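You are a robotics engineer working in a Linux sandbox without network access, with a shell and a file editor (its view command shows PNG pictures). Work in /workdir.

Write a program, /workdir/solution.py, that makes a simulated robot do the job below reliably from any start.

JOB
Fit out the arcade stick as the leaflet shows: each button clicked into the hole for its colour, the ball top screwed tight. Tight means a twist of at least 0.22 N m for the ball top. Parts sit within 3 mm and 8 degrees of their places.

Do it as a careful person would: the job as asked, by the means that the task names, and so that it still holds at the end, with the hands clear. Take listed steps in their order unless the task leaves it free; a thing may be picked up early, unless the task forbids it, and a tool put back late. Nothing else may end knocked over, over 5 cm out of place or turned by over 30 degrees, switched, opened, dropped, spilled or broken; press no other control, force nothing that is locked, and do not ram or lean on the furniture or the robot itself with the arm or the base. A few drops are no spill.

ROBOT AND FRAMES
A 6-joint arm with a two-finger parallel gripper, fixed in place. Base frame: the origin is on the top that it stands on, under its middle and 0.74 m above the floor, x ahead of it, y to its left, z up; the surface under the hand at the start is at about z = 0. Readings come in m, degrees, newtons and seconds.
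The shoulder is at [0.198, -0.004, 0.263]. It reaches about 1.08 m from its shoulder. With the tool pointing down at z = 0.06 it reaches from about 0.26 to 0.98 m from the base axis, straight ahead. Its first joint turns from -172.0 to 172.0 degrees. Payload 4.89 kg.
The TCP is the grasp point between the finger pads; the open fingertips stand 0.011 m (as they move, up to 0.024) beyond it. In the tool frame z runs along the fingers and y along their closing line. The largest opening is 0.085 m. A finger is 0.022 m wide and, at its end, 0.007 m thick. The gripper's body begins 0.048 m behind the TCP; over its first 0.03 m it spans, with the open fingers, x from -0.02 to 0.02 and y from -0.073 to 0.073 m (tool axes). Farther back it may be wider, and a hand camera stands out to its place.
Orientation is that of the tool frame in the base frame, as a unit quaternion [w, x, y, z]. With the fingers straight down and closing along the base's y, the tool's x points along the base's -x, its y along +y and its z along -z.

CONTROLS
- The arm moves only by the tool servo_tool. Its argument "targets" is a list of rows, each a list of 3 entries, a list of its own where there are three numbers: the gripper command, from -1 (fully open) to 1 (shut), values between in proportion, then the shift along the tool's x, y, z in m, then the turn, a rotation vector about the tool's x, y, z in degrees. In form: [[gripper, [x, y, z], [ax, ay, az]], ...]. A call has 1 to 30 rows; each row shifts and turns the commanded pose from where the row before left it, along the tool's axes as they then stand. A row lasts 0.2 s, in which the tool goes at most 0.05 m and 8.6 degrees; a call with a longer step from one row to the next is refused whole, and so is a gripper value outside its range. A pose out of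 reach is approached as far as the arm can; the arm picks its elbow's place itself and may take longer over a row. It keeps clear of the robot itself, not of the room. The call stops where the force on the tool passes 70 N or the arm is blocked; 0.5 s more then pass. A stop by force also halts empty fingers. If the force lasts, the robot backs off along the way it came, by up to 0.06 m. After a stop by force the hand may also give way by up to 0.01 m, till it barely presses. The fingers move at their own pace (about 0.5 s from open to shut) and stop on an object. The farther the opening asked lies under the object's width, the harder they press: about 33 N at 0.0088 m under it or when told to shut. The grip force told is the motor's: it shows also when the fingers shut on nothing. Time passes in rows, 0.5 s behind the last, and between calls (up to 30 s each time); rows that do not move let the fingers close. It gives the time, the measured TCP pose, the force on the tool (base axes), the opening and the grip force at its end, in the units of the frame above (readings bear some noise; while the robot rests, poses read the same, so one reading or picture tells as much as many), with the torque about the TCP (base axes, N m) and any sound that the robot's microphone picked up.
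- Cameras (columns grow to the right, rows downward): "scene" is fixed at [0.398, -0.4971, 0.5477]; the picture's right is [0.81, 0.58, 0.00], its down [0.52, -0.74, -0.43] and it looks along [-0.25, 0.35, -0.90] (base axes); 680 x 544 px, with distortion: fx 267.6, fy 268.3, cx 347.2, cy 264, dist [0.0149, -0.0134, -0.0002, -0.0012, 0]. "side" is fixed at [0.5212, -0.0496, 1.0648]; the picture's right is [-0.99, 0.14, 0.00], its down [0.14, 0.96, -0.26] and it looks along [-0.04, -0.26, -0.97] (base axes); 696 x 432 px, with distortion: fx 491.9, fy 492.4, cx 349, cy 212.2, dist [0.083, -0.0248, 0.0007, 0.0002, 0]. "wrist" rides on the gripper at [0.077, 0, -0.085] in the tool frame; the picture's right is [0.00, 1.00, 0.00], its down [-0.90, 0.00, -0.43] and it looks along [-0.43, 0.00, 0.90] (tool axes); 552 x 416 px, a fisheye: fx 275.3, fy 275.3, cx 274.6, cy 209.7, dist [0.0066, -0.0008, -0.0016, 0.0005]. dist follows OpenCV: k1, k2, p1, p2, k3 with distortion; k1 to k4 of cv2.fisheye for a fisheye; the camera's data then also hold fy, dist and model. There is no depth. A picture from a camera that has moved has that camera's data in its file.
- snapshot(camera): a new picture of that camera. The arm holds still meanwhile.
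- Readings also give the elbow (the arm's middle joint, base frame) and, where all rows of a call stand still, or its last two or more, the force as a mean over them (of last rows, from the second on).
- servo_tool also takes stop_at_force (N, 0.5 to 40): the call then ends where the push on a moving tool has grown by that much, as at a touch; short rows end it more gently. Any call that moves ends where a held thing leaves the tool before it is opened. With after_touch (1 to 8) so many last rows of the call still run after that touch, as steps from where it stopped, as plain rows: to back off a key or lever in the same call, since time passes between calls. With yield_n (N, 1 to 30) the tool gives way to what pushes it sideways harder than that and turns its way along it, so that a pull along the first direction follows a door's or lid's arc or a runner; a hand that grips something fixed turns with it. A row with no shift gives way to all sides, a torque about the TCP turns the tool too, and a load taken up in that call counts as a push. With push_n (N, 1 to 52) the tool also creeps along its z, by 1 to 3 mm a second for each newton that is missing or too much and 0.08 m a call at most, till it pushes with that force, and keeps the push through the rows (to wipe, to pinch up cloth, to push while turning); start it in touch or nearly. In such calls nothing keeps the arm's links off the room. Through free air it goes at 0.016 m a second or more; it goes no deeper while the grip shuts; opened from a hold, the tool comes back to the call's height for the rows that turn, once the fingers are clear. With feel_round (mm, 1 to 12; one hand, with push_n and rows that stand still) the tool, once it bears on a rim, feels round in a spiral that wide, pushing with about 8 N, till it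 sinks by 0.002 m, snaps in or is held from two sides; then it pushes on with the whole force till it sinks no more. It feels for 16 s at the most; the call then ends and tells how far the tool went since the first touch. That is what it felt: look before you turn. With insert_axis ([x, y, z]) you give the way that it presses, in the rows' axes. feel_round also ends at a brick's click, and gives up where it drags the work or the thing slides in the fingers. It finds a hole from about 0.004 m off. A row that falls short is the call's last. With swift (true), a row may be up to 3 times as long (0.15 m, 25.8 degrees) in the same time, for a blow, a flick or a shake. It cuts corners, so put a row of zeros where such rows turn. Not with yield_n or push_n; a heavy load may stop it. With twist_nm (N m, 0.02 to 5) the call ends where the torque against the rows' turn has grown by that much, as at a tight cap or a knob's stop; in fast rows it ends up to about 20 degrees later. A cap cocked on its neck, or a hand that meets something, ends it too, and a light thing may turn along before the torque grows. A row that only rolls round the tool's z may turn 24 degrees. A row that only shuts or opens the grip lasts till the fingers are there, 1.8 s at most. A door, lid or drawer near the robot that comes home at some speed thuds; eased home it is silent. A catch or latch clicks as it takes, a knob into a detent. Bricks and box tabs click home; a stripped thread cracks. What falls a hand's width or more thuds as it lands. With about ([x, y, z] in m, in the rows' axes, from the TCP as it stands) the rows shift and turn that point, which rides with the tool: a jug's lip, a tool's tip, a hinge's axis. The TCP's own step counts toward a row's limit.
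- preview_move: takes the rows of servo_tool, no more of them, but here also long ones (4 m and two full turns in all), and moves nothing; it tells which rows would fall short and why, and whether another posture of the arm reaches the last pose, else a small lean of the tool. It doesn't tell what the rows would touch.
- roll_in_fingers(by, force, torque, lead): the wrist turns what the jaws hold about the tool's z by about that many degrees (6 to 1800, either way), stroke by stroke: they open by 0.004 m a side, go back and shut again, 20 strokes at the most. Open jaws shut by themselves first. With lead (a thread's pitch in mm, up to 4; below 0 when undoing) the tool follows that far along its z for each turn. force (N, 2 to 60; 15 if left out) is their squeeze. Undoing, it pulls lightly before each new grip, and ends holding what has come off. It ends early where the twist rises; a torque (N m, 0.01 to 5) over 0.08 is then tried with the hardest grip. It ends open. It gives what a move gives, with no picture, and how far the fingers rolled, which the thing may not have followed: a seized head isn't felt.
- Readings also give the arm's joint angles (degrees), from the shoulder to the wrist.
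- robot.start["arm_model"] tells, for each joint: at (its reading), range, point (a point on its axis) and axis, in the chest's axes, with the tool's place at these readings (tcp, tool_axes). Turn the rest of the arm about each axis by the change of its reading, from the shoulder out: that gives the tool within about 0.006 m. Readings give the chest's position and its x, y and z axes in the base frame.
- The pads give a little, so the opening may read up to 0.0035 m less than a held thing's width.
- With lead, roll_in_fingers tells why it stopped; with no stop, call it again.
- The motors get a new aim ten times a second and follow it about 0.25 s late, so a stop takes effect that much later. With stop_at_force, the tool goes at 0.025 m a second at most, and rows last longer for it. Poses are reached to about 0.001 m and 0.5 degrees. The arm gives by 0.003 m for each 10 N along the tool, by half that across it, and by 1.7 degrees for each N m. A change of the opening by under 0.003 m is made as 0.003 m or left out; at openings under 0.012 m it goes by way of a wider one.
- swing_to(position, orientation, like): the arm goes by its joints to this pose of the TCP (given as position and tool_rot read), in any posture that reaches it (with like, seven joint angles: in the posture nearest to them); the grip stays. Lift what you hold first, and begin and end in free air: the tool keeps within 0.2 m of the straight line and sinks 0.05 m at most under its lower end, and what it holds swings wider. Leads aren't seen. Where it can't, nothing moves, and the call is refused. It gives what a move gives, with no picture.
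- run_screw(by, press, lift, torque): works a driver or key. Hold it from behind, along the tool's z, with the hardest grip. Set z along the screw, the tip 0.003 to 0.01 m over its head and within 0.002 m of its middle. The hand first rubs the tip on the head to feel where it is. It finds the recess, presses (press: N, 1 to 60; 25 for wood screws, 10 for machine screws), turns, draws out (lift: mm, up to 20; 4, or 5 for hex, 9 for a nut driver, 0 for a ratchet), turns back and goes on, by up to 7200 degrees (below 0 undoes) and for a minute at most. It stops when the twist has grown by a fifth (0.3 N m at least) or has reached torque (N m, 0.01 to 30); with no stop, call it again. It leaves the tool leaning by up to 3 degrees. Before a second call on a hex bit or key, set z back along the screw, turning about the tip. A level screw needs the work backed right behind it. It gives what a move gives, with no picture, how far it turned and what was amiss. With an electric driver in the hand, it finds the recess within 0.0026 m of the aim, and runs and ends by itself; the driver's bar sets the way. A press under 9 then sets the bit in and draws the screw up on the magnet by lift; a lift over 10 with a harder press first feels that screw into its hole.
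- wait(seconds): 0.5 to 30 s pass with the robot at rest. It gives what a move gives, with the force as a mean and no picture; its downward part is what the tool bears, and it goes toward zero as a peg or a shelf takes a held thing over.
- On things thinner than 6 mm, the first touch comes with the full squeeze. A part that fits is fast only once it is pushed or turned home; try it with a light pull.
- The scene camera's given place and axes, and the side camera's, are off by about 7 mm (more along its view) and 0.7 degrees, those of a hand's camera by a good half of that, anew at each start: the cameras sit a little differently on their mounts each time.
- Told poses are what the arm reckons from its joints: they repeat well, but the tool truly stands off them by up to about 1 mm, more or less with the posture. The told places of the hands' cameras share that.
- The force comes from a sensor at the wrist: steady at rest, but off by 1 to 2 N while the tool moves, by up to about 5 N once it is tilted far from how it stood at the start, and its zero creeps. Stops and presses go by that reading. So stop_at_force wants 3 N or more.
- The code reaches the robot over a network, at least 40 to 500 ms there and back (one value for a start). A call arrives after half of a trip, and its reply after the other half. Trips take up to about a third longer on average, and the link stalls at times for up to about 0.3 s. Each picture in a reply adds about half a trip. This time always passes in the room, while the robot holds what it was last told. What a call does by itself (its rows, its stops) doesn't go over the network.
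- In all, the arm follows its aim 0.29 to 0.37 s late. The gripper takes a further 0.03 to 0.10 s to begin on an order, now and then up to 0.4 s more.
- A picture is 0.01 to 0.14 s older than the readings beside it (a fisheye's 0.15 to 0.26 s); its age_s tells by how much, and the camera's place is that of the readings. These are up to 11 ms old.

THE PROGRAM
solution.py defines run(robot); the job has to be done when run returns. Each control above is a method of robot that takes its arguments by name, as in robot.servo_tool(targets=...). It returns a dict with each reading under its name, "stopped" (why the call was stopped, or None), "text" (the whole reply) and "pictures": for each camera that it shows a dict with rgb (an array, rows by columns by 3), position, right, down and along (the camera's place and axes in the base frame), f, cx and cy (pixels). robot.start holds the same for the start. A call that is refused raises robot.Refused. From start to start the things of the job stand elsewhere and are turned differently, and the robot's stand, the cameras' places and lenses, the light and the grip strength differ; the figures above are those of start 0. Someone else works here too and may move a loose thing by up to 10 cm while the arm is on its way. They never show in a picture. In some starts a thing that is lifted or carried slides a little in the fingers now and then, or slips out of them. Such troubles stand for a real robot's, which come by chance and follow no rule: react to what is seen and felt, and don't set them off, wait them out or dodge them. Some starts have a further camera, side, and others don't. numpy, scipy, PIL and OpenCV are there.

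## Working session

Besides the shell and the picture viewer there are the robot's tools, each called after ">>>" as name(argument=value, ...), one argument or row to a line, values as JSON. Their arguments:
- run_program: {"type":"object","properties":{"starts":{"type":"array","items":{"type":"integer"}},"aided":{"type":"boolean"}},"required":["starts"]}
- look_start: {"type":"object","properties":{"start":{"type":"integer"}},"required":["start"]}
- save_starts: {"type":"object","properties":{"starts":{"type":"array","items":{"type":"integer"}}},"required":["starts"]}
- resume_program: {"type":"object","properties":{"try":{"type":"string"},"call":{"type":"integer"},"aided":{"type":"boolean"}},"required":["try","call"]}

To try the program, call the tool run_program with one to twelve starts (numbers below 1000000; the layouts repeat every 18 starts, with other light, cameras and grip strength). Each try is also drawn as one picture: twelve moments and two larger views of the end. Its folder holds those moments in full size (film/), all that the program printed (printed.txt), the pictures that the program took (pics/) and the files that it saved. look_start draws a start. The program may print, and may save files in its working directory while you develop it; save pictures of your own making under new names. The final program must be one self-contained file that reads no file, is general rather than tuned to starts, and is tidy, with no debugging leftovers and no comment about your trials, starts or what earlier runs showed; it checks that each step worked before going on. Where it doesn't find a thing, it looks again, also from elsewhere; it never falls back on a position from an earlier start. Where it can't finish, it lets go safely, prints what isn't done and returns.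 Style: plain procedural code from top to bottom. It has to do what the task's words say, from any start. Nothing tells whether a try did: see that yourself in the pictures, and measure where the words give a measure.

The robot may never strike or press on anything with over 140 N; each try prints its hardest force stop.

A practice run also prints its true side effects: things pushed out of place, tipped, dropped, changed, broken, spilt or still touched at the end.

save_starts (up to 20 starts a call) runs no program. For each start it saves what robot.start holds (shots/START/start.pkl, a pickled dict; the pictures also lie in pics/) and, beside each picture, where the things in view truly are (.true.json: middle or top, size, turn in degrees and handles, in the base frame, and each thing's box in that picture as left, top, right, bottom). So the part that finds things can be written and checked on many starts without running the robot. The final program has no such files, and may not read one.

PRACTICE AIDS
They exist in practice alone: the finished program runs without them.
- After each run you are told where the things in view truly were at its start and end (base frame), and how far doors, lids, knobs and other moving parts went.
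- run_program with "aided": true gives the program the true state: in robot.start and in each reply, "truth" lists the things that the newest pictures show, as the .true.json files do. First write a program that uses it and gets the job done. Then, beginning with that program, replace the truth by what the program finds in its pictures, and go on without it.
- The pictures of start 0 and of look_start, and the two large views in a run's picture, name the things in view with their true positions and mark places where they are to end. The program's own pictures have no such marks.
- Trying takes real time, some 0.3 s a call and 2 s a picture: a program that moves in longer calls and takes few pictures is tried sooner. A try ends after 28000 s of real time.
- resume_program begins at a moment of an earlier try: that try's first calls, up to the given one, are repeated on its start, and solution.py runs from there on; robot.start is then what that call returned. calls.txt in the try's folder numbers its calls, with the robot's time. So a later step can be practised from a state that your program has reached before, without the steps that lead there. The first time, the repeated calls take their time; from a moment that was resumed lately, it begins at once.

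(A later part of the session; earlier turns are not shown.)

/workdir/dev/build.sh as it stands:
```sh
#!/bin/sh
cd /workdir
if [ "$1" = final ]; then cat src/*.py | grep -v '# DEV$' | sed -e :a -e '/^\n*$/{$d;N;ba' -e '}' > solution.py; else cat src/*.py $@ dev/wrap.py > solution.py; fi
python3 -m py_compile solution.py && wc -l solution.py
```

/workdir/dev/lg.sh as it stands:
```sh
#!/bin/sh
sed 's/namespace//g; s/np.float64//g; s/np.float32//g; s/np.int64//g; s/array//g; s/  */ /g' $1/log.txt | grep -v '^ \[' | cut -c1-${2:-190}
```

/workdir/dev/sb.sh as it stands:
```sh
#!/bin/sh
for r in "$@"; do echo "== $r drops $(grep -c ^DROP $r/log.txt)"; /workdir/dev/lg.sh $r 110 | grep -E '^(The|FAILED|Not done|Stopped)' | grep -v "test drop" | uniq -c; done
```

```bash
cd /workdir && dev/lg.sh runs/033_start1240; dev/py dev/resume.py runs/031_start20461 | sed -n '/sleeve/,$p' | head -12
```

```text
== washer white 727.8
measure white 2 ('washer', ([ 0.9106, -0.2551, 0.0214]), ([-0., -0., 1.]), ([1.12, 1.17, 0.53, 0.53]))
plan washer white 13.0 (([ 0.038, -0.001, 0.004, 0. , 0. , 0. , 0. ]), True, 'open', 0.011, 'tilt', (0.0), ([-0.085 , -0.0022, 0.0877]), (0.0))
before grasp [0.0031 0.1567 0.0127] 1.11
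line up [ 0.8506 -0.0871 -0.4554]
line up [-0.5198 -0.4327 0.6129]
line up [ 0.6673 0.1278 -0.4569]
touch [ 0.4622 -0.4074 28.9364] 0.0372
touch [-0.6546 0.3058 28.7362] 0.0372
touch [ 0.4211 0.5343 28.937 ] 0.0372
touch [ 0.162 -0.7076 28.8364] 0.0372
touch [-0.914 -0.2355 28.2354] 0.0372
touch [ 0.9211 0.5343 28.837 ] 0.0372
touch [-0.1787 -0.8653 28.337 ] 0.0372
past after 8 [-0.206 0.978 24.0361]
lowered [-0.106 0.978 0.0361] False [0.3, -0.5, 0.7]
seat washer white [-0.6233 0.2808 1.0833] 0.72 0.64

== ball red 812.6
ball 0.0008226055073624495 [ 0. 0. -1.] 0.0
ball 0.0008160131409368516 [ 0. 0. -1.] 0.0
measure red 3 ('ball', ([ 0.8937, -0.3936, 0.0241]), ([ 0., -0., 1.]), ([0.9 , 1. , 0.69, 0.58]))
plan ball red 52.0 (([ 0.035, 0. , 0.003, -0.006, 0. , 0. , 50. ]), True, 'open', 0.011, 'tilt', (0.0), ([-0.082 , -0.0074, 0.1311]), (0.0))
before grasp [-0.218 0.3522 -0.0205] 1.04
line up [-0.5149 0.0915 0.007 ]
line up [-0.5149 0.0915 0.007 ]
line up [-0.5149 0.0915 0.007 ]
lowered [-0.2409 0.5102 2.1013] True [-0.2, 0.0, -0.3]
felt round [-0.9645 0.4625 -0.0694] stopped in row 2: it sank and bears again, or is held from two sides; the commanded pose is now the measured one
lowered [-1.0645 0.4625 0.0306] False [1.1, 0.0, 1.1]
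rolled [ 0.7151 -0.253 0.1297] 720.0 None
rolled [ 0.7153 -0.2527 0.121 ] 720.0 None
rolled [ 0.7152 -0.2523 0.1197] 720.0 None
rolled [ 0.7156 -0.2534 0.1197] 19.0 the twist at the wrist rose to the torque asked for
rolled [ 0.7159 -0.2534 0.1196] 0.0 the twist at the wrist rose to the torque asked for
seat ball red [-0.1413 0.7365 -0.7299] 1.1 1.0
real time 343 cpu 6
74 call 340 568.2 run/do_step/bring/take sleevebrass 8
75 call 345 576.3 do_step/bring/lower_onto/line_up sleevebrass 8
76 call 351 585.2 run/run/do_step/is_seated None 8
77 call 353 587.7 bring/find_part/measure/go_and_look None 9
78 call 355 591.9 bring/find_part/measure/go_and_look None 9
79 call 358 596.3 do_step/bring/take/reach_for None 9
80 call 366 607.3 run/do_step/bring/take washerwhite 9
81 call 371 615.8 do_step/bring/lower_onto/line_up washerwhite 9
82 call 379 644.9 run/run/do_step/is_seated None 9
83 call 381 647.5 bring/find_part/measure/go_and_look None 10
84 call 383 651.6 bring/find_part/measure/go_and_look None 10
85 call 385 658.5 bring/find_part/measure/go_and_look None 10
```

```bash
cd /workdir && dev/build.sh
```

```text
1537 solution.py
```

>>> run_program(
  starts=[300,301,302,303,304,305,306,307,308,309,310,311],
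)

```text
start 300: the program ran to its end; ended at 851 s after 408 calls; force stops 0; side effects: none; picture: runs/034_start300/film.png
truly, at the start (base frame, m): shaft sleeve middle [0.803, -0.229, 0.023], turned 162.0 degrees; dust washer middle [0.86, -0.205, 0.02], turned -180.0 degrees; red arcade button middle [0.349, -0.038, 0.016], turned 176.0 degrees; orange arcade button middle [0.322, -0.325, 0.023], turned 171.0 degrees; yellow arcade button middle [0.375, -0.173, 0.023], turned 180.0 degrees; white arcade button middle [0.19, -0.255, 0.015], turned -74.0 degrees; blue arcade button middle [0.375, -0.305, 0.023], turned 180.0 degrees; teal arcade button middle [0.187, -0.149, 0.015], turned -135.0 degrees; green arcade button middle [0.355, -0.239, 0.023], turned 180.0 degrees; white arcade button middle [0.266, -0.333, 0.023], turned -63.0 degrees; ball top middle [0.794, -0.158, 0.024], turned -159.0 degrees; arcade stick case middle [0.58, -0.205, 0.054], turned 180.0 degrees; green project board middle [0.58, -0.205, 0.012], turned 180.0 degrees
truly, at the end (base frame, m): shaft sleeve middle [0.666, -0.203, 0.074], turned 151.0 degrees; dust washer middle [0.666, -0.202, 0.061], turned -180.0 degrees; red arcade button middle [0.577, -0.221, 0.054], turned -146.0 degrees; orange arcade button middle [0.54, -0.235, 0.054], turned 142.0 degrees; yellow arcade button middle [0.504, -0.235, 0.054], turned -164.0 degrees; white arcade button middle [0.474, -0.188, 0.054], turned 49.0 degrees; blue arcade button middle [0.584, -0.181, 0.054], turned -102.0 degrees; teal arcade button middle [0.547, -0.195, 0.054], turned -64.0 degrees; green arcade button middle [0.511, -0.195, 0.054], turned -116.0 degrees; white arcade button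 middle [0.467, -0.228, 0.054], turned -41.0 degrees; ball top middle [0.666, -0.203, 0.105], turned 167.0 degrees; arcade stick case middle [0.581, -0.205, 0.054], turned -180.0 degrees; green project board middle [0.58, -0.205, 0.012], turned -180.0 degrees; leaflet middle [0.58, -0.465, 0.133], turned 180.0 degrees

start 301: the program ran to its end; ended at 850 s after 415 calls; force stops 0; side effects: none; picture: runs/034_start301/film.png
truly, at the start (base frame, m): shaft sleeve middle [0.65, -0.384, 0.023], turned 110.0 degrees; dust washer middle [0.91, -0.255, 0.02], turned -180.0 degrees; red arcade button middle [0.409, -0.138, 0.023], turned -62.0 degrees; orange arcade button middle [0.356, -0.304, 0.023], turned -92.0 degrees; yellow arcade button middle [0.425, -0.223, 0.023], turned -180.0 degrees; white arcade button middle [0.249, -0.41, 0.015], turned 78.0 degrees; blue arcade button middle [0.425, -0.355, 0.023], turned -180.0 degrees; teal arcade button middle [0.343, -0.08, 0.016], turned -172.0 degrees; green arcade button middle [0.372, -0.246, 0.023], turned -139.0 degrees; white arcade button middle [0.239, -0.193, 0.015], turned -73.0 degrees; ball top middle [0.878, -0.2, 0.024], turned -30.0 degrees; arcade stick case middle [0.63, -0.255, 0.054], turned 180.0 degrees; green project board middle [0.63, -0.255, 0.012], turned 180.0 degrees
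truly, at the end (base frame, m): shaft sleeve middle [0.716, -0.252, 0.074], turned 112.0 degrees; dust washer middle [0.716, -0.253, 0.061], turned 175.0 degrees; red arcade button middle [0.627, -0.271, 0.054], turned -144.0 degrees; orange arcade button middle [0.59, -0.285, 0.054], turned -4.0 degrees; yellow arcade button middle [0.554, -0.285, 0.054], turned -177.0 degrees; white arcade button middle [0.517, -0.278, 0.054], turned 116.0 degrees; blue arcade button middle [0.634, -0.231, 0.054], turned -141.0 degrees; teal arcade button middle [0.597, -0.245, 0.054], turned -60.0 degrees; green arcade button middle [0.561, -0.245, 0.054], turned -84.0 degrees; white arcade button middle [0.524, -0.238, 0.054], turned -94.0 degrees; ball top middle [0.716, -0.252, 0.105], turned -66.0 degrees; arcade stick case middle [0.631, -0.255, 0.054], turned -180.0 degrees; green project board middle [0.63, -0.255, 0.012], turned -180.0 degrees; leaflet middle [0.628, -0.517, 0.133], turned -179.0 degrees

start 302: the program ran to its end; ended at 903 s after 412 calls; force stops 0; side effects: none; picture: runs/034_start302/film.png
truly, at the start (base frame, m): shaft sleeve middle [0.784, -0.237, 0.023], turned -147.0 degrees; dust washer middle [0.86, -0.205, 0.02], turned -180.0 degrees; red arcade button middle [0.389, -0.076, 0.023], turned -82.0 degrees; orange arcade button middle [0.315, -0.328, 0.023], turned -95.0 degrees; yellow arcade button middle [0.375, -0.173, 0.023], turned -180.0 degrees; white arcade button middle [0.321, -0.241, 0.023], turned -176.0 degrees; blue arcade button middle [0.375, -0.305, 0.023], turned -180.0 degrees; teal arcade button middle [0.268, -0.028, 0.016], turned -2.0 degrees; green arcade button middle [0.188,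 -0.268, 0.015], turned 121.0 degrees; white arcade button middle [0.306, -0.141, 0.023], turned 93.0 degrees; ball top middle [0.797, -0.099, 0.024], turned 77.0 degrees; arcade stick case middle [0.58, -0.205, 0.054], turned 180.0 degrees; green project board middle [0.58, -0.205, 0.012], turned 180.0 degrees; leaflet middle [0.58, -0.465, 0.133], turned 180.0 degrees
truly, at the end (base frame, m): shaft sleeve middle [0.666, -0.202, 0.074], turned -140.0 degrees; dust washer middle [0.665, -0.203, 0.061], turned 179.0 degrees; red arcade button middle [0.577, -0.221, 0.054], turned -167.0 degrees; orange arcade button middle [0.541, -0.235, 0.054], turned -3.0 degrees; yellow arcade button middle [0.504, -0.235, 0.054], turned -169.0 degrees; white arcade button middle [0.468, -0.228, 0.054], turned -159.0 degrees; blue arcade button middle [0.584, -0.181, 0.054], turned 167.0 degrees; teal arcade button middle [0.548, -0.195, 0.054], turned -4.0 degrees; green arcade button middle [0.511, -0.195, 0.054], turned 166.0 degrees; white arcade button middle [0.475, -0.188, 0.054], turned 118.0 degrees; ball top middle [0.666, -0.202, 0.105], turned 30.0 degrees; arcade stick case middle [0.581, -0.205, 0.054], turned -180.0 degrees; green project board middle [0.58, -0.205, 0.012], turned -180.0 degrees; leaflet middle [0.58, -0.465, 0.133], turned 180.0 degrees

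start 303: the program ran to its end; ended at 872 s after 421 calls; force stops 0; side effects: none; picture: runs/034_start303/film.png
truly, at the start (base frame, m): shaft sleeve middle [0.434, -0.427, 0.023], turned -38.0 degrees; dust washer middle [0.305, -0.14, 0.02], turned -90.0 degrees; red arcade button middle [0.451, -0.81, 0.015], turned 95.0 degrees; orange arcade button middle [0.347, -0.704, 0.023], turned 23.0 degrees; yellow arcade button middle [0.231, -0.629, 0.023], turned -42.0 degrees; white arcade button middle [0.479, -0.687, 0.016], turned 85.0 degrees; blue arcade button middle [0.368, -0.612, 0.023], turned 83.0 degrees; teal arcade button middle [0.179, -0.718, 0.023], turned -55.0 degrees; green arcade button middle [0.269, -0.804, 0.015], turned 58.0 degrees; white arcade button middle [0.248, -0.716, 0.023], turned 45.0 degrees; ball top middle [0.366, -0.128, 0.024], turned -179.0 degrees; arcade stick case middle [0.305, -0.42, 0.054], turned -90.0 degrees; green project board middle [0.305, -0.42, 0.012], turned -90.0 degrees; leaflet middle [0.565, -0.42, 0.133], turned -90.0 degrees
truly, at the end (base frame, m): shaft sleeve middle [0.302, -0.333, 0.074], turned -41.0 degrees; dust washer middle [0.302, -0.332, 0.061], turned -97.0 degrees; red arcade button middle [0.321, -0.422, 0.054], turned 36.0 degrees; orange arcade button middle [0.335, -0.459, 0.054], turned 33.0 degrees; yellow arcade button middle [0.335, -0.495, 0.054], turned -27.0 degrees; white arcade button middle [0.328, -0.532, 0.054], turned 153.0 degrees; blue arcade button middle [0.281, -0.415, 0.054], turned 101.0 degrees; teal arcade button middle [0.295, -0.452, 0.054], turned -3.0 degrees; green arcade button middle [0.295, -0.488, 0.054], turned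 -58.0 degrees; white arcade button middle [0.288, -0.525, 0.054], turned 89.0 degrees; ball top middle [0.303, -0.333, 0.105], turned 130.0 degrees; arcade stick case middle [0.305, -0.418, 0.054], turned -90.0 degrees; green project board middle [0.305, -0.42, 0.012], turned -90.0 degrees; leaflet middle [0.565, -0.42, 0.133], turned -90.0 degrees

start 304: the program ran to its end; ended at 796 s after 395 calls; force stops 0; side effects: none; picture: runs/034_start304/film.png
truly, at the start (base frame, m): shaft sleeve middle [0.818, -0.388, 0.023], turned 115.0 degrees; dust washer middle [0.91, -0.255, 0.02], turned 180.0 degrees; red arcade button middle [0.334, -0.154, 0.023], turned -93.0 degrees; orange arcade button middle [0.317, -0.225, 0.023], turned 165.0 degrees; yellow arcade button middle [0.406, -0.094, 0.019], turned 176.0 degrees; white arcade button middle [0.252, -0.248, 0.015], turned 18.0 degrees; blue arcade button middle [0.434, -0.365, 0.023], turned -163.0 degrees; teal arcade button middle [0.325, -0.416, 0.019], turned -4.0 degrees; green arcade button middle [0.407, -0.215, 0.023], turned -55.0 degrees; white arcade button middle [0.395, -0.154, 0.023], turned 96.0 degrees; ball top middle [0.893, -0.393, 0.024], turned -158.0 degrees
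truly, at the end (base frame, m): shaft sleeve middle [0.716, -0.253, 0.074], turned 114.0 degrees; dust washer middle [0.716, -0.252, 0.061], turned 171.0 degrees; red arcade button middle [0.627, -0.271, 0.054], turned -124.0 degrees; orange arcade button middle [0.59, -0.285, 0.054], turned 161.0 degrees; yellow arcade button middle [0.554, -0.285, 0.054], turned 92.0 degrees; white arcade button middle [0.524, -0.238, 0.054], turned 63.0 degrees; blue arcade button middle [0.634, -0.231, 0.054], turned 178.0 degrees; teal arcade button middle [0.597, -0.245, 0.054], turned 45.0 degrees; green arcade button middle [0.561, -0.245, 0.054], turned -10.0 degrees; white arcade button middle [0.517, -0.278, 0.054], turned 101.0 degrees; ball top middle [0.716, -0.253, 0.105], turned 180.0 degrees; arcade stick case middle [0.631, -0.255, 0.054], turned -180.0 degrees; green project board middle [0.63, -0.255, 0.012], turned -180.0 degrees; leaflet middle [0.63, -0.523, 0.133], turned 180.0 degrees

start 305: the program ran to its end; ended at 792 s after 382 calls; force stops 0; side effects: none; picture: runs/034_start305/film.png
truly, at the start (base frame, m): shaft sleeve middle [0.406, -0.22, 0.023], turned -155.0 degrees; dust washer middle [0.305, -0.14, 0.02], turned -90.0 degrees; red arcade button middle [0.36, -0.801, 0.015], turned -41.0 degrees; orange arcade button middle [0.397, -0.737, 0.023], turned -19.0 degrees; yellow arcade button middle [0.202, -0.646, 0.023], turned 107.0 degrees; white arcade button middle [0.275, -0.813, 0.015], turned -90.0 degrees; blue arcade button middle [0.422, -0.64, 0.023], turned 86.0 degrees; teal arcade button middle [0.126, -0.733, 0.016], turned -91.0 degrees; green arcade button middle [0.328, -0.682, 0.023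], turned 141.0 degrees; white arcade button middle [0.257, -0.69, 0.023], turned 102.0 degrees; ball top middle [0.296, -0.207, 0.024], turned 101.0 degrees; leaflet middle [0.565, -0.42, 0.133], turned -90.0 degrees; arcade stick case middle [0.305, -0.42, 0.054], turned -90.0 degrees; green project board middle [0.305, -0.42, 0.012], turned -90.0 degrees
truly, at the end (base frame, m): shaft sleeve middle [0.302, -0.332, 0.074], turned -164.0 degrees; dust washer middle [0.302, -0.333, 0.061], turned -99.0 degrees; red arcade button middle [0.321, -0.421, 0.054], turned -13.0 degrees; orange arcade button middle [0.335, -0.458, 0.054], turned -24.0 degrees; yellow arcade button middle [0.335, -0.494, 0.054], turned 123.0 degrees; white arcade button middle [0.328, -0.531, 0.054], turned -81.0 degrees; blue arcade button middle [0.28, -0.415, 0.054], turned 56.0 degrees; teal arcade button middle [0.295, -0.451, 0.054], turned -25.0 degrees; green arcade button middle [0.295, -0.488, 0.054], turned 17.0 degrees; white arcade button middle [0.288, -0.524, 0.054], turned 129.0 degrees; ball top middle [0.302, -0.332, 0.105], turned 57.0 degrees; arcade stick case middle [0.305, -0.417, 0.054], turned -90.0 degrees; green project board middle [0.305, -0.42, 0.012], turned -90.0 degrees; leaflet middle [0.565, -0.42, 0.133], turned -90.0 degrees

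start 306: the program ran to its end; ended at 813 s after 407 calls; force stops 0; side effects: none; picture: runs/034_start306/film.png
truly, at the start (base frame, m): shaft sleeve middle [0.784, -0.35, 0.023], turned -80.0 degrees; dust washer middle [0.86, -0.305, 0.02], turned -180.0 degrees; red arcade button middle [0.367, -0.263, 0.023], turned 165.0 degrees; orange arcade button middle [0.188, -0.276, 0.015], turned 91.0 degrees; yellow arcade button middle [0.189, -0.344, 0.015], turned -66.0 degrees; white arcade button middle [0.258, -0.422, 0.023], turned -165.0 degrees; blue arcade button middle [0.362, -0.324, 0.023], turned -87.0 degrees; teal arcade button middle [0.258, -0.174, 0.023], turned -69.0 degrees; green arcade button middle [0.309, -0.397, 0.023], turned 82.0 degrees; white arcade button middle [0.347, -0.169, 0.023], turned 85.0 degrees; ball top middle [0.78, -0.179, 0.024], turned -178.0 degrees; arcade stick case middle [0.58, -0.305, 0.054], turned -180.0 degrees; green project board middle [0.58, -0.305, 0.012], turned -180.0 degrees
truly, at the end (base frame, m): shaft sleeve middle [0.666, -0.302, 0.074], turned -82.0 degrees; dust washer middle [0.666, -0.302, 0.061], turned 175.0 degrees; red arcade button middle [0.577, -0.32, 0.054], turned 156.0 degrees; orange arcade button middle [0.541, -0.335, 0.054], turned 86.0 degrees; yellow arcade button middle [0.504, -0.335, 0.054], turned -31.0 degrees; white arcade button middle [0.474, -0.288, 0.054], turned -99.0 degrees; blue arcade button middle [0.584, -0.28, 0.054], turned -140.0 degrees; teal arcade button middle [0.547, -0.295, 0.054], turned -78.0 degrees; green arcade button middle [0.511, -0.295, 0.054], turned 166.0 degrees; white arcade button middle [0.468,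 -0.328, 0.054], turned 78.0 degrees; ball top middle [0.666, -0.302, 0.105], turned 147.0 degrees; arcade stick case middle [0.581, -0.304, 0.054], turned -180.0 degrees; green project board middle [0.58, -0.305, 0.012], turned -180.0 degrees; leaflet middle [0.58, -0.565, 0.133], turned 180.0 degrees

start 307: the program ran to its end; ended at 885 s after 418 calls; force stops 0; side effects: none; picture: runs/034_start307/film.png
truly, at the start (base frame, m): shaft sleeve middle [0.36, 0.823, 0.023], turned -50.0 degrees; dust washer middle [0.255, 0.91, 0.02], turned -90.0 degrees; red arcade button middle [0.162, 0.354, 0.023], turned 96.0 degrees; orange arcade button middle [0.392, 0.323, 0.023], turned 153.0 degrees; yellow arcade button middle [0.276, 0.401, 0.023], turned 78.0 degrees; white arcade button middle [0.337, 0.265, 0.015], turned 11.0 degrees; blue arcade button middle [0.355, 0.425, 0.023], turned -90.0 degrees; teal arcade button middle [0.199, 0.238, 0.015], turned -161.0 degrees; green arcade button middle [0.08, 0.347, 0.016], turned -90.0 degrees; white arcade button middle [0.22, 0.309, 0.023], turned 98.0 degrees; ball top middle [0.187, 0.836, 0.024], turned 165.0 degrees; leaflet middle [0.514, 0.63, 0.133], turned -90.0 degrees
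truly, at the end (base frame, m): shaft sleeve middle [0.252, 0.716, 0.074], turned -52.0 degrees; dust washer middle [0.252, 0.716, 0.061], turned -161.0 degrees; red arcade button middle [0.27, 0.627, 0.054], turned 146.0 degrees; orange arcade button middle [0.285, 0.59, 0.054], turned 135.0 degrees; yellow arcade button middle [0.285, 0.554, 0.054], turned 24.0 degrees; white arcade button middle [0.278, 0.517, 0.054], turned -19.0 degrees; blue arcade button middle [0.23, 0.634, 0.054], turned -78.0 degrees; teal arcade button middle [0.245, 0.597, 0.054], turned -58.0 degrees; green arcade button middle [0.245, 0.561, 0.054], turned -24.0 degrees; white arcade button middle [0.238, 0.524, 0.054], turned 161.0 degrees; ball top middle [0.252, 0.716, 0.105], turned 137.0 degrees; arcade stick case middle [0.254, 0.631, 0.054], turned -90.0 degrees; green project board middle [0.255, 0.63, 0.012], turned -90.0 degrees; leaflet middle [0.514, 0.63, 0.133], turned -90.0 degrees

start 308: the program ran to its end; ended at 884 s after 417 calls; force stops 0; side effects: none; picture: runs/034_start308/film.png
truly, at the start (base frame, m): shaft sleeve middle [0.822, -0.38, 0.023], turned 49.0 degrees; dust washer middle [0.91, -0.305, 0.02], turned -180.0 degrees; red arcade button middle [0.235, -0.32, 0.015], turned -127.0 degrees; orange arcade button middle [0.415, -0.2, 0.023], turned -172.0 degrees; yellow arcade button middle [0.337, -0.368, 0.023], turned -76.0 degrees; white arcade button middle [0.319, -0.221, 0.023], turned -177.0 degrees; blue arcade button middle [0.425, -0.405, 0.023], turned 180.0 degrees; teal arcade button middle [0.26, -0.251, 0.015], turned 83.0 degrees; green arcade button middle [0.405, -0.339, 0.023], turned 180.0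 degrees; white arcade button middle [0.237, -0.382, 0.015], turned -104.0 degrees; ball top middle [0.94, -0.368, 0.024], turned -21.0 degrees; arcade stick case middle [0.63, -0.305, 0.054], turned 180.0 degrees; green project board middle [0.63, -0.305, 0.012], turned 180.0 degrees; leaflet middle [0.63, -0.565, 0.133], turned 180.0 degrees
truly, at the end (base frame, m): shaft sleeve middle [0.715, -0.303, 0.074], turned 52.0 degrees; dust washer middle [0.715, -0.303, 0.061], turned 180.0 degrees; red arcade button middle [0.627, -0.321, 0.054], turned -136.0 degrees; orange arcade button middle [0.59, -0.335, 0.054], turned 128.0 degrees; yellow arcade button middle [0.554, -0.335, 0.054], turned -49.0 degrees; white arcade button middle [0.524, -0.288, 0.054], turned 132.0 degrees; blue arcade button middle [0.634, -0.281, 0.054], turned 169.0 degrees; teal arcade button middle [0.597, -0.295, 0.054], turned 63.0 degrees; green arcade button middle [0.561, -0.295, 0.054], turned -126.0 degrees; white arcade button middle [0.517, -0.328, 0.054], turned -72.0 degrees; ball top middle [0.716, -0.303, 0.105], turned -92.0 degrees; arcade stick case middle [0.631, -0.305, 0.054], turned -180.0 degrees; green project board middle [0.63, -0.305, 0.012], turned -180.0 degrees; leaflet middle [0.63, -0.565, 0.133], turned 180.0 degrees

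start 309: the program ran to its end; ended at 1052 s after 427 calls; force stops 0; side effects: none; picture: runs/034_start309/film.png
truly, at the start (base frame, m): shaft sleeve middle [0.711, -0.433, 0.023], turned 71.0 degrees; dust washer middle [0.86, -0.305, 0.02], turned 180.0 degrees; red arcade button middle [0.366, -0.281, 0.023], turned -66.0 degrees; orange arcade button middle [0.299, -0.269, 0.023], turned 109.0 degrees; yellow arcade button middle [0.195, -0.265, 0.015], turned 26.0 degrees; white arcade button middle [0.189, -0.331, 0.015], turned -101.0 degrees; blue arcade button middle [0.383, -0.357, 0.023], turned 119.0 degrees; teal arcade button middle [0.295, -0.391, 0.023], turned -33.0 degrees; green arcade button middle [0.289, -0.333, 0.023], turned -162.0 degrees; white arcade button middle [0.308, -0.483, 0.016], turned 175.0 degrees; ball top middle [0.821, -0.177, 0.024], turned -125.0 degrees; arcade stick case middle [0.58, -0.305, 0.054], turned 180.0 degrees; green project board middle [0.58, -0.305, 0.012], turned 180.0 degrees
truly, at the end (base frame, m): shaft sleeve middle [0.666, -0.303, 0.074], turned 82.0 degrees; dust washer middle [0.665, -0.303, 0.061], turned 175.0 degrees; red arcade button middle [0.577, -0.32, 0.054], turned -97.0 degrees; orange arcade button middle [0.54, -0.334, 0.054], turned -161.0 degrees; yellow arcade button middle [0.504, -0.334, 0.054], turned 59.0 degrees; white arcade button middle [0.467, -0.327, 0.054], turned -61.0 degrees; blue arcade button middle [0.584, -0.28, 0.054], turned 160.0 degrees; teal arcade button middle [0.547, -0.294, 0.054], turned 13.0 degrees; green arcade button middle [0.511, -0.294, 0.054], turned -95.0 degrees; white arcade button middle [0.474, -0.287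, 0.054], turned -87.0 degrees; ball top middle [0.666, -0.303, 0.105], turned -161.0 degrees; arcade stick case middle [0.581, -0.304, 0.054], turned 180.0 degrees; green project board middle [0.58, -0.305, 0.012], turned 180.0 degrees; leaflet middle [0.673, -0.567, 0.133], turned 180.0 degrees

start 310: the program ran to its end; ended at 1211 s after 510 calls; force stops 0; side effects: none; picture: runs/034_start310/film.png
truly, at the start (base frame, m): shaft sleeve middle [0.354, -0.122, 0.023], turned 160.0 degrees; dust washer middle [0.305, -0.04, 0.02], turned -90.0 degrees; red arcade button middle [0.455, -0.703, 0.015], turned 124.0 degrees; orange arcade button middle [0.25, -0.708, 0.015], turned 105.0 degrees; yellow arcade button middle [0.197, -0.523, 0.023], turned 129.0 degrees; white arcade button middle [0.27, -0.572, 0.023], turned 101.0 degrees; blue arcade button middle [0.426, -0.518, 0.023], turned 161.0 degrees; teal arcade button middle [0.207, -0.62, 0.023], turned -90.0 degrees; green arcade button middle [0.127, -0.599, 0.016], turned -96.0 degrees; white arcade button middle [0.325, -0.708, 0.015], turned -112.0 degrees; ball top middle [0.431, -0.014, 0.024], turned 70.0 degrees; leaflet middle [0.565, -0.32, 0.133], turned -90.0 degrees
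truly, at the end (base frame, m): shaft sleeve middle [0.302, -0.231, 0.074], turned 147.0 degrees; dust washer middle [0.302, -0.231, 0.061], turned -133.0 degrees; red arcade button middle [0.32, -0.321, 0.054], turned 147.0 degrees; orange arcade button middle [0.334, -0.357, 0.054], turned 126.0 degrees; yellow arcade button middle [0.335, -0.394, 0.054], turned -37.0 degrees; white arcade button middle [0.328, -0.43, 0.054], turned 101.0 degrees; blue arcade button middle [0.28, -0.314, 0.054], turned 53.0 degrees; teal arcade button middle [0.294, -0.35, 0.054], turned -69.0 degrees; green arcade button middle [0.295, -0.387, 0.054], turned 142.0 degrees; white arcade button middle [0.288, -0.423, 0.054], turned -168.0 degrees; ball top middle [0.302, -0.232, 0.105], turned 0.0 degrees; arcade stick case middle [0.304, -0.317, 0.054], turned -90.0 degrees; green project board middle [0.305, -0.32, 0.012], turned -90.0 degrees; leaflet middle [0.565, -0.32, 0.133], turned -90.0 degrees

start 311: the program ran to its end; ended at 1013 s after 521 calls; force stops 0; side effects: none; picture: runs/034_start311/film.png
truly, at the start (base frame, m): shaft sleeve middle [0.361, 0.851, 0.023], turned 83.0 degrees; dust washer middle [0.255, 0.91, 0.02], turned -90.0 degrees; red arcade button middle [0.085, 0.395, 0.016], turned 87.0 degrees; orange arcade button middle [0.237, 0.373, 0.023], turned 171.0 degrees; yellow arcade button middle [0.166, 0.438, 0.023], turned -134.0 degrees; white arcade button middle [0.185, 0.313, 0.023], turned -139.0 degrees; blue arcade button middle [0.355, 0.425, 0.023], turned -90.0 degrees; teal arcade button middle [0.252, 0.236, 0.015], turned 170.0 degrees; green arcade button middle [0.359, 0.242, 0.015], turned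 60.0 degrees; white arcade button middle [0.087, 0.324, 0.015], turned -23.0 degrees; ball top middle [0.139, 0.871, 0.024], turned 80.0 degrees; leaflet middle [0.515, 0.63, 0.133], turned -90.0 degrees; arcade stick case middle [0.255, 0.63, 0.054], turned -90.0 degrees; green project board middle [0.255, 0.63, 0.012], turned -90.0 degrees
truly, at the end (base frame, m): shaft sleeve middle [0.253, 0.716, 0.074], turned 94.0 degrees; dust washer middle [0.252, 0.716, 0.061], turned -49.0 degrees; red arcade button middle [0.271, 0.627, 0.054], turned 58.0 degrees; orange arcade button middle [0.285, 0.59, 0.054], turned -176.0 degrees; yellow arcade button middle [0.285, 0.554, 0.054], turned -131.0 degrees; white arcade button middle [0.238, 0.524, 0.054], turned -102.0 degrees; blue arcade button middle [0.231, 0.634, 0.054], turned -57.0 degrees; teal arcade button middle [0.245, 0.597, 0.054], turned -108.0 degrees; green arcade button middle [0.245, 0.561, 0.054], turned 143.0 degrees; white arcade button middle [0.278, 0.517, 0.054], turned 169.0 degrees; ball top middle [0.253, 0.716, 0.105], turned 47.0 degrees; arcade stick case middle [0.255, 0.631, 0.054], turned -90.0 degrees; green project board middle [0.255, 0.63, 0.012], turned -90.0 degrees; leaflet middle [0.515, 0.63, 0.133], turned -90.0 degrees
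```

```bash
cd /workdir && dev/sb.sh runs/034_*; for r in runs/034_*; do echo "# $r"; dev/lg.sh $r 130| sed -n '/== washer/,/== ball/p' | grep -E '^(past|lowered|felt|The)' ; dev/lg.sh $r 130 | grep -E '^(rolled|All|Not)' | tail -3; done
```

```text
== runs/034_start300 drops 0
== runs/034_start301 drops 0
== runs/034_start302 drops 0
== runs/034_start303 drops 0
== runs/034_start304 drops 0
== runs/034_start305 drops 0
== runs/034_start306 drops 0
== runs/034_start307 drops 0
== runs/034_start308 drops 0
== runs/034_start309 drops 0
== runs/034_start310 drops 0
      1 The yellow button: the part did not get there.
== runs/034_start311 drops 0
      2 The white button: the part did not get there.
# runs/034_start300
past after 1 [ 0.0515 0.4648 23.7204]
lowered [ 0.2515 0.0648 -0.2796] False [-0.4, 0.6, -0.4]
rolled [ 0.665 -0.203 0.1189] 8.0 the twist at the wrist rose to the torque asked for
rolled [ 0.6653 -0.2029 0.119 ] 0.0 the twist at the wrist rose to the torque asked for
All parts are fitted and the ball top is tight.
# runs/034_start301
past after 1 [ 0.2296 -0.0468 23.3044]
lowered [0.2296 0.0532 0.2044] False [-0.3, -0.3, 0.1]
rolled [ 0.7159 -0.2529 0.1216] 0.0 the twist at the wrist rose to the torque asked for
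rolled [ 0.7158 -0.252 0.1215] 0.0 the twist at the wrist rose to the torque asked for
All parts are fitted and the ball top is tight.
# runs/034_start302
past after 1 [ 0.4107 -0.3824 24.0329]
lowered [0.0242 0.3502 0.1327] False [0.1, 0.2, 0.2]
rolled [ 0.6654 -0.2024 0.1184] 7.0 the twist at the wrist rose to the torque asked for
rolled [ 0.6658 -0.2023 0.1186] 0.0 the twist at the wrist rose to the torque asked for
All parts are fitted and the ball top is tight.
# runs/034_start303
past after 2 [ 0.0751 -0.2507 24.7717]
lowered [-0.0249 0.5493 -0.4283] False [-0.1, -0.1, 0.2]
rolled [ 0.3029 -0.3342 0.1182] 8.0 the twist at the wrist rose to the torque asked for
rolled [ 0.3025 -0.3335 0.1184] 0.0 the twist at the wrist rose to the torque asked for
All parts are fitted and the ball top is tight.
# runs/034_start304
past after 3 [ 0.0182 0.4794 24.5969]
lowered [ 0.1182 0.5794 -1.2031] False [-0.5, 0.0, 0.4]
rolled [ 0.7151 -0.2527 0.1177] 8.0 the twist at the wrist rose to the torque asked for
rolled [ 0.7149 -0.2525 0.1177] 0.0 the twist at the wrist rose to the torque asked for
All parts are fitted and the ball top is tight.
# runs/034_start305
past after 1 [ 0.1718 -0.8634 23.1364]
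lowered [-0.1282 -0.6634 -0.0636] False [-0.3, 0.3, 0.3]
rolled [ 0.302 -0.3349 0.1179] 24.0 the twist at the wrist rose to the torque asked for
rolled [ 0.3023 -0.3355 0.1184] 0.0 the twist at the wrist rose to the torque asked for
All parts are fitted and the ball top is tight.
# runs/034_start306
past after 1 [ 0.1687 -0.0673 23.9969]
lowered [0.3687 0.0327 0.1969] False [-0.9, 0.7, 0.4]
rolled [ 0.6658 -0.3014 0.1185] 0.0 the twist at the wrist rose to the torque asked for
rolled [ 0.6651 -0.3022 0.1188] 0.0 the twist at the wrist rose to the torque asked for
All parts are fitted and the ball top is tight.
# runs/034_start307
past after 1 [-0.1845 0.0329 23.0538]
lowered [-0.1845 -0.1671 0.3538] False [0.2, -0.3, -0.6]
rolled [0.2518 0.7154 0.1201] 7.0 the twist at the wrist rose to the torque asked for
rolled [0.252 0.7156 0.1203] 0.0 the twist at the wrist rose to the torque asked for
All parts are fitted and the ball top is tight.
# runs/034_start308
past after 1 [ 0.1935 -0.001 23.2771]
lowered [ 0.4935 -0.201 -0.1229] False [0.2, 0.0, 1.2]
rolled [ 0.7158 -0.3031 0.1187] 7.0 the twist at the wrist rose to the torque asked for
rolled [ 0.7155 -0.3028 0.119 ] 0.0 the twist at the wrist rose to the torque asked for
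All parts are fitted and the ball top is tight.
# runs/034_start309
past after 2 [-0.511 -0.2748 23.8824]
lowered [-0.511 -0.5748 0.1824] False [0.6, 0.0, 0.2]
rolled [ 0.6663 -0.3034 0.1186] 8.0 the twist at the wrist rose to the torque asked for
rolled [ 0.666 -0.3035 0.1192] 0.0 the twist at the wrist rose to the torque asked for
All parts are fitted and the ball top is tight.
# runs/034_start310
past after 2 [ 0.1944 0.0853 23.8476]
lowered [0.0944 0.0853 0.3476] False [-0.1, -0.4, -0.3]
rolled [ 0.303 -0.2334 0.1172] 1.0 the twist at the wrist rose to the torque asked for
rolled [ 0.3028 -0.2324 0.1159] 0.0 the twist at the wrist rose to the torque asked for
All parts are fitted and the ball top is tight.
# runs/034_start311
past after 2 [-0.2116 -0.7562 23.9279]
lowered [-0.1116 -0.7562 0.6279] False [-0.6, 0.3, 0.2]
rolled [0.2532 0.7156 0.1207] 9.0 the twist at the wrist rose to the torque asked for
rolled [0.2532 0.7158 0.1204] 0.0 the twist at the wrist rose to the torque asked for
All parts are fitted and the ball top is tight.
```

```bash
cd /workdir && dev/build.sh final && cp solution.py dev/final_035.py && grep -nE 'DEV|open\(|pickle|truth|print\(' solution.py; diff dev/final_029.py solution.py; python3 -m pyflakes solution.py 2>&1 | head
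```

```text
1482 solution.py
1436:            print(f"The {colour} {kind}: {setback}.")
1475:        print(f"Stopped: {trouble}.")
1480:        print(f"Not done: the {colour} {kind}.")
1482:        print("All parts are fitted and the ball top is tight.")
1277a1278,1290
> def feel_past_sleeve(job, seat, axes):
>     """Works the held washer over the sleeve's top edge by light touches in a widening spiral, since a firm push would tip it."""
>     past = seat + (SHAPES["sleeve"].high - SHAPES["sleeve"].low - 0.005) * UP - axes @ job.held.offset
>     for touches in range(1, 41):
>         if move_straight(job, np.array([*job.aim_p[:2], past[2]]), axes, step=0.001, stop_at_force=3.0):
>             return
>         if not holding(job):
>             raise Setback("the part was lost")
>         spot = past + 0.00033 * np.sqrt(touches) * turn(UP, 137.5 * touches)[0]
>         move_straight(job, np.array([*spot[:2], job.p[2] + 0.002]), axes)
>     raise Setback("the part did not go over the sleeve")
> 
> 
1285a1299,1300
>     if kind == "washer":
>         feel_past_sleeve(job, seat, plan.end_axes)
1392c1407
<         settle(job, np.array([*seat[:2], job.p[2]]), upright(job.axes))
---
>         settle(job, np.array([*seat[:2], min(job.p[2], seat[2] + hold[2] + 0.004)]), upright(job.axes))
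python3.13: No module named pyflakes
```

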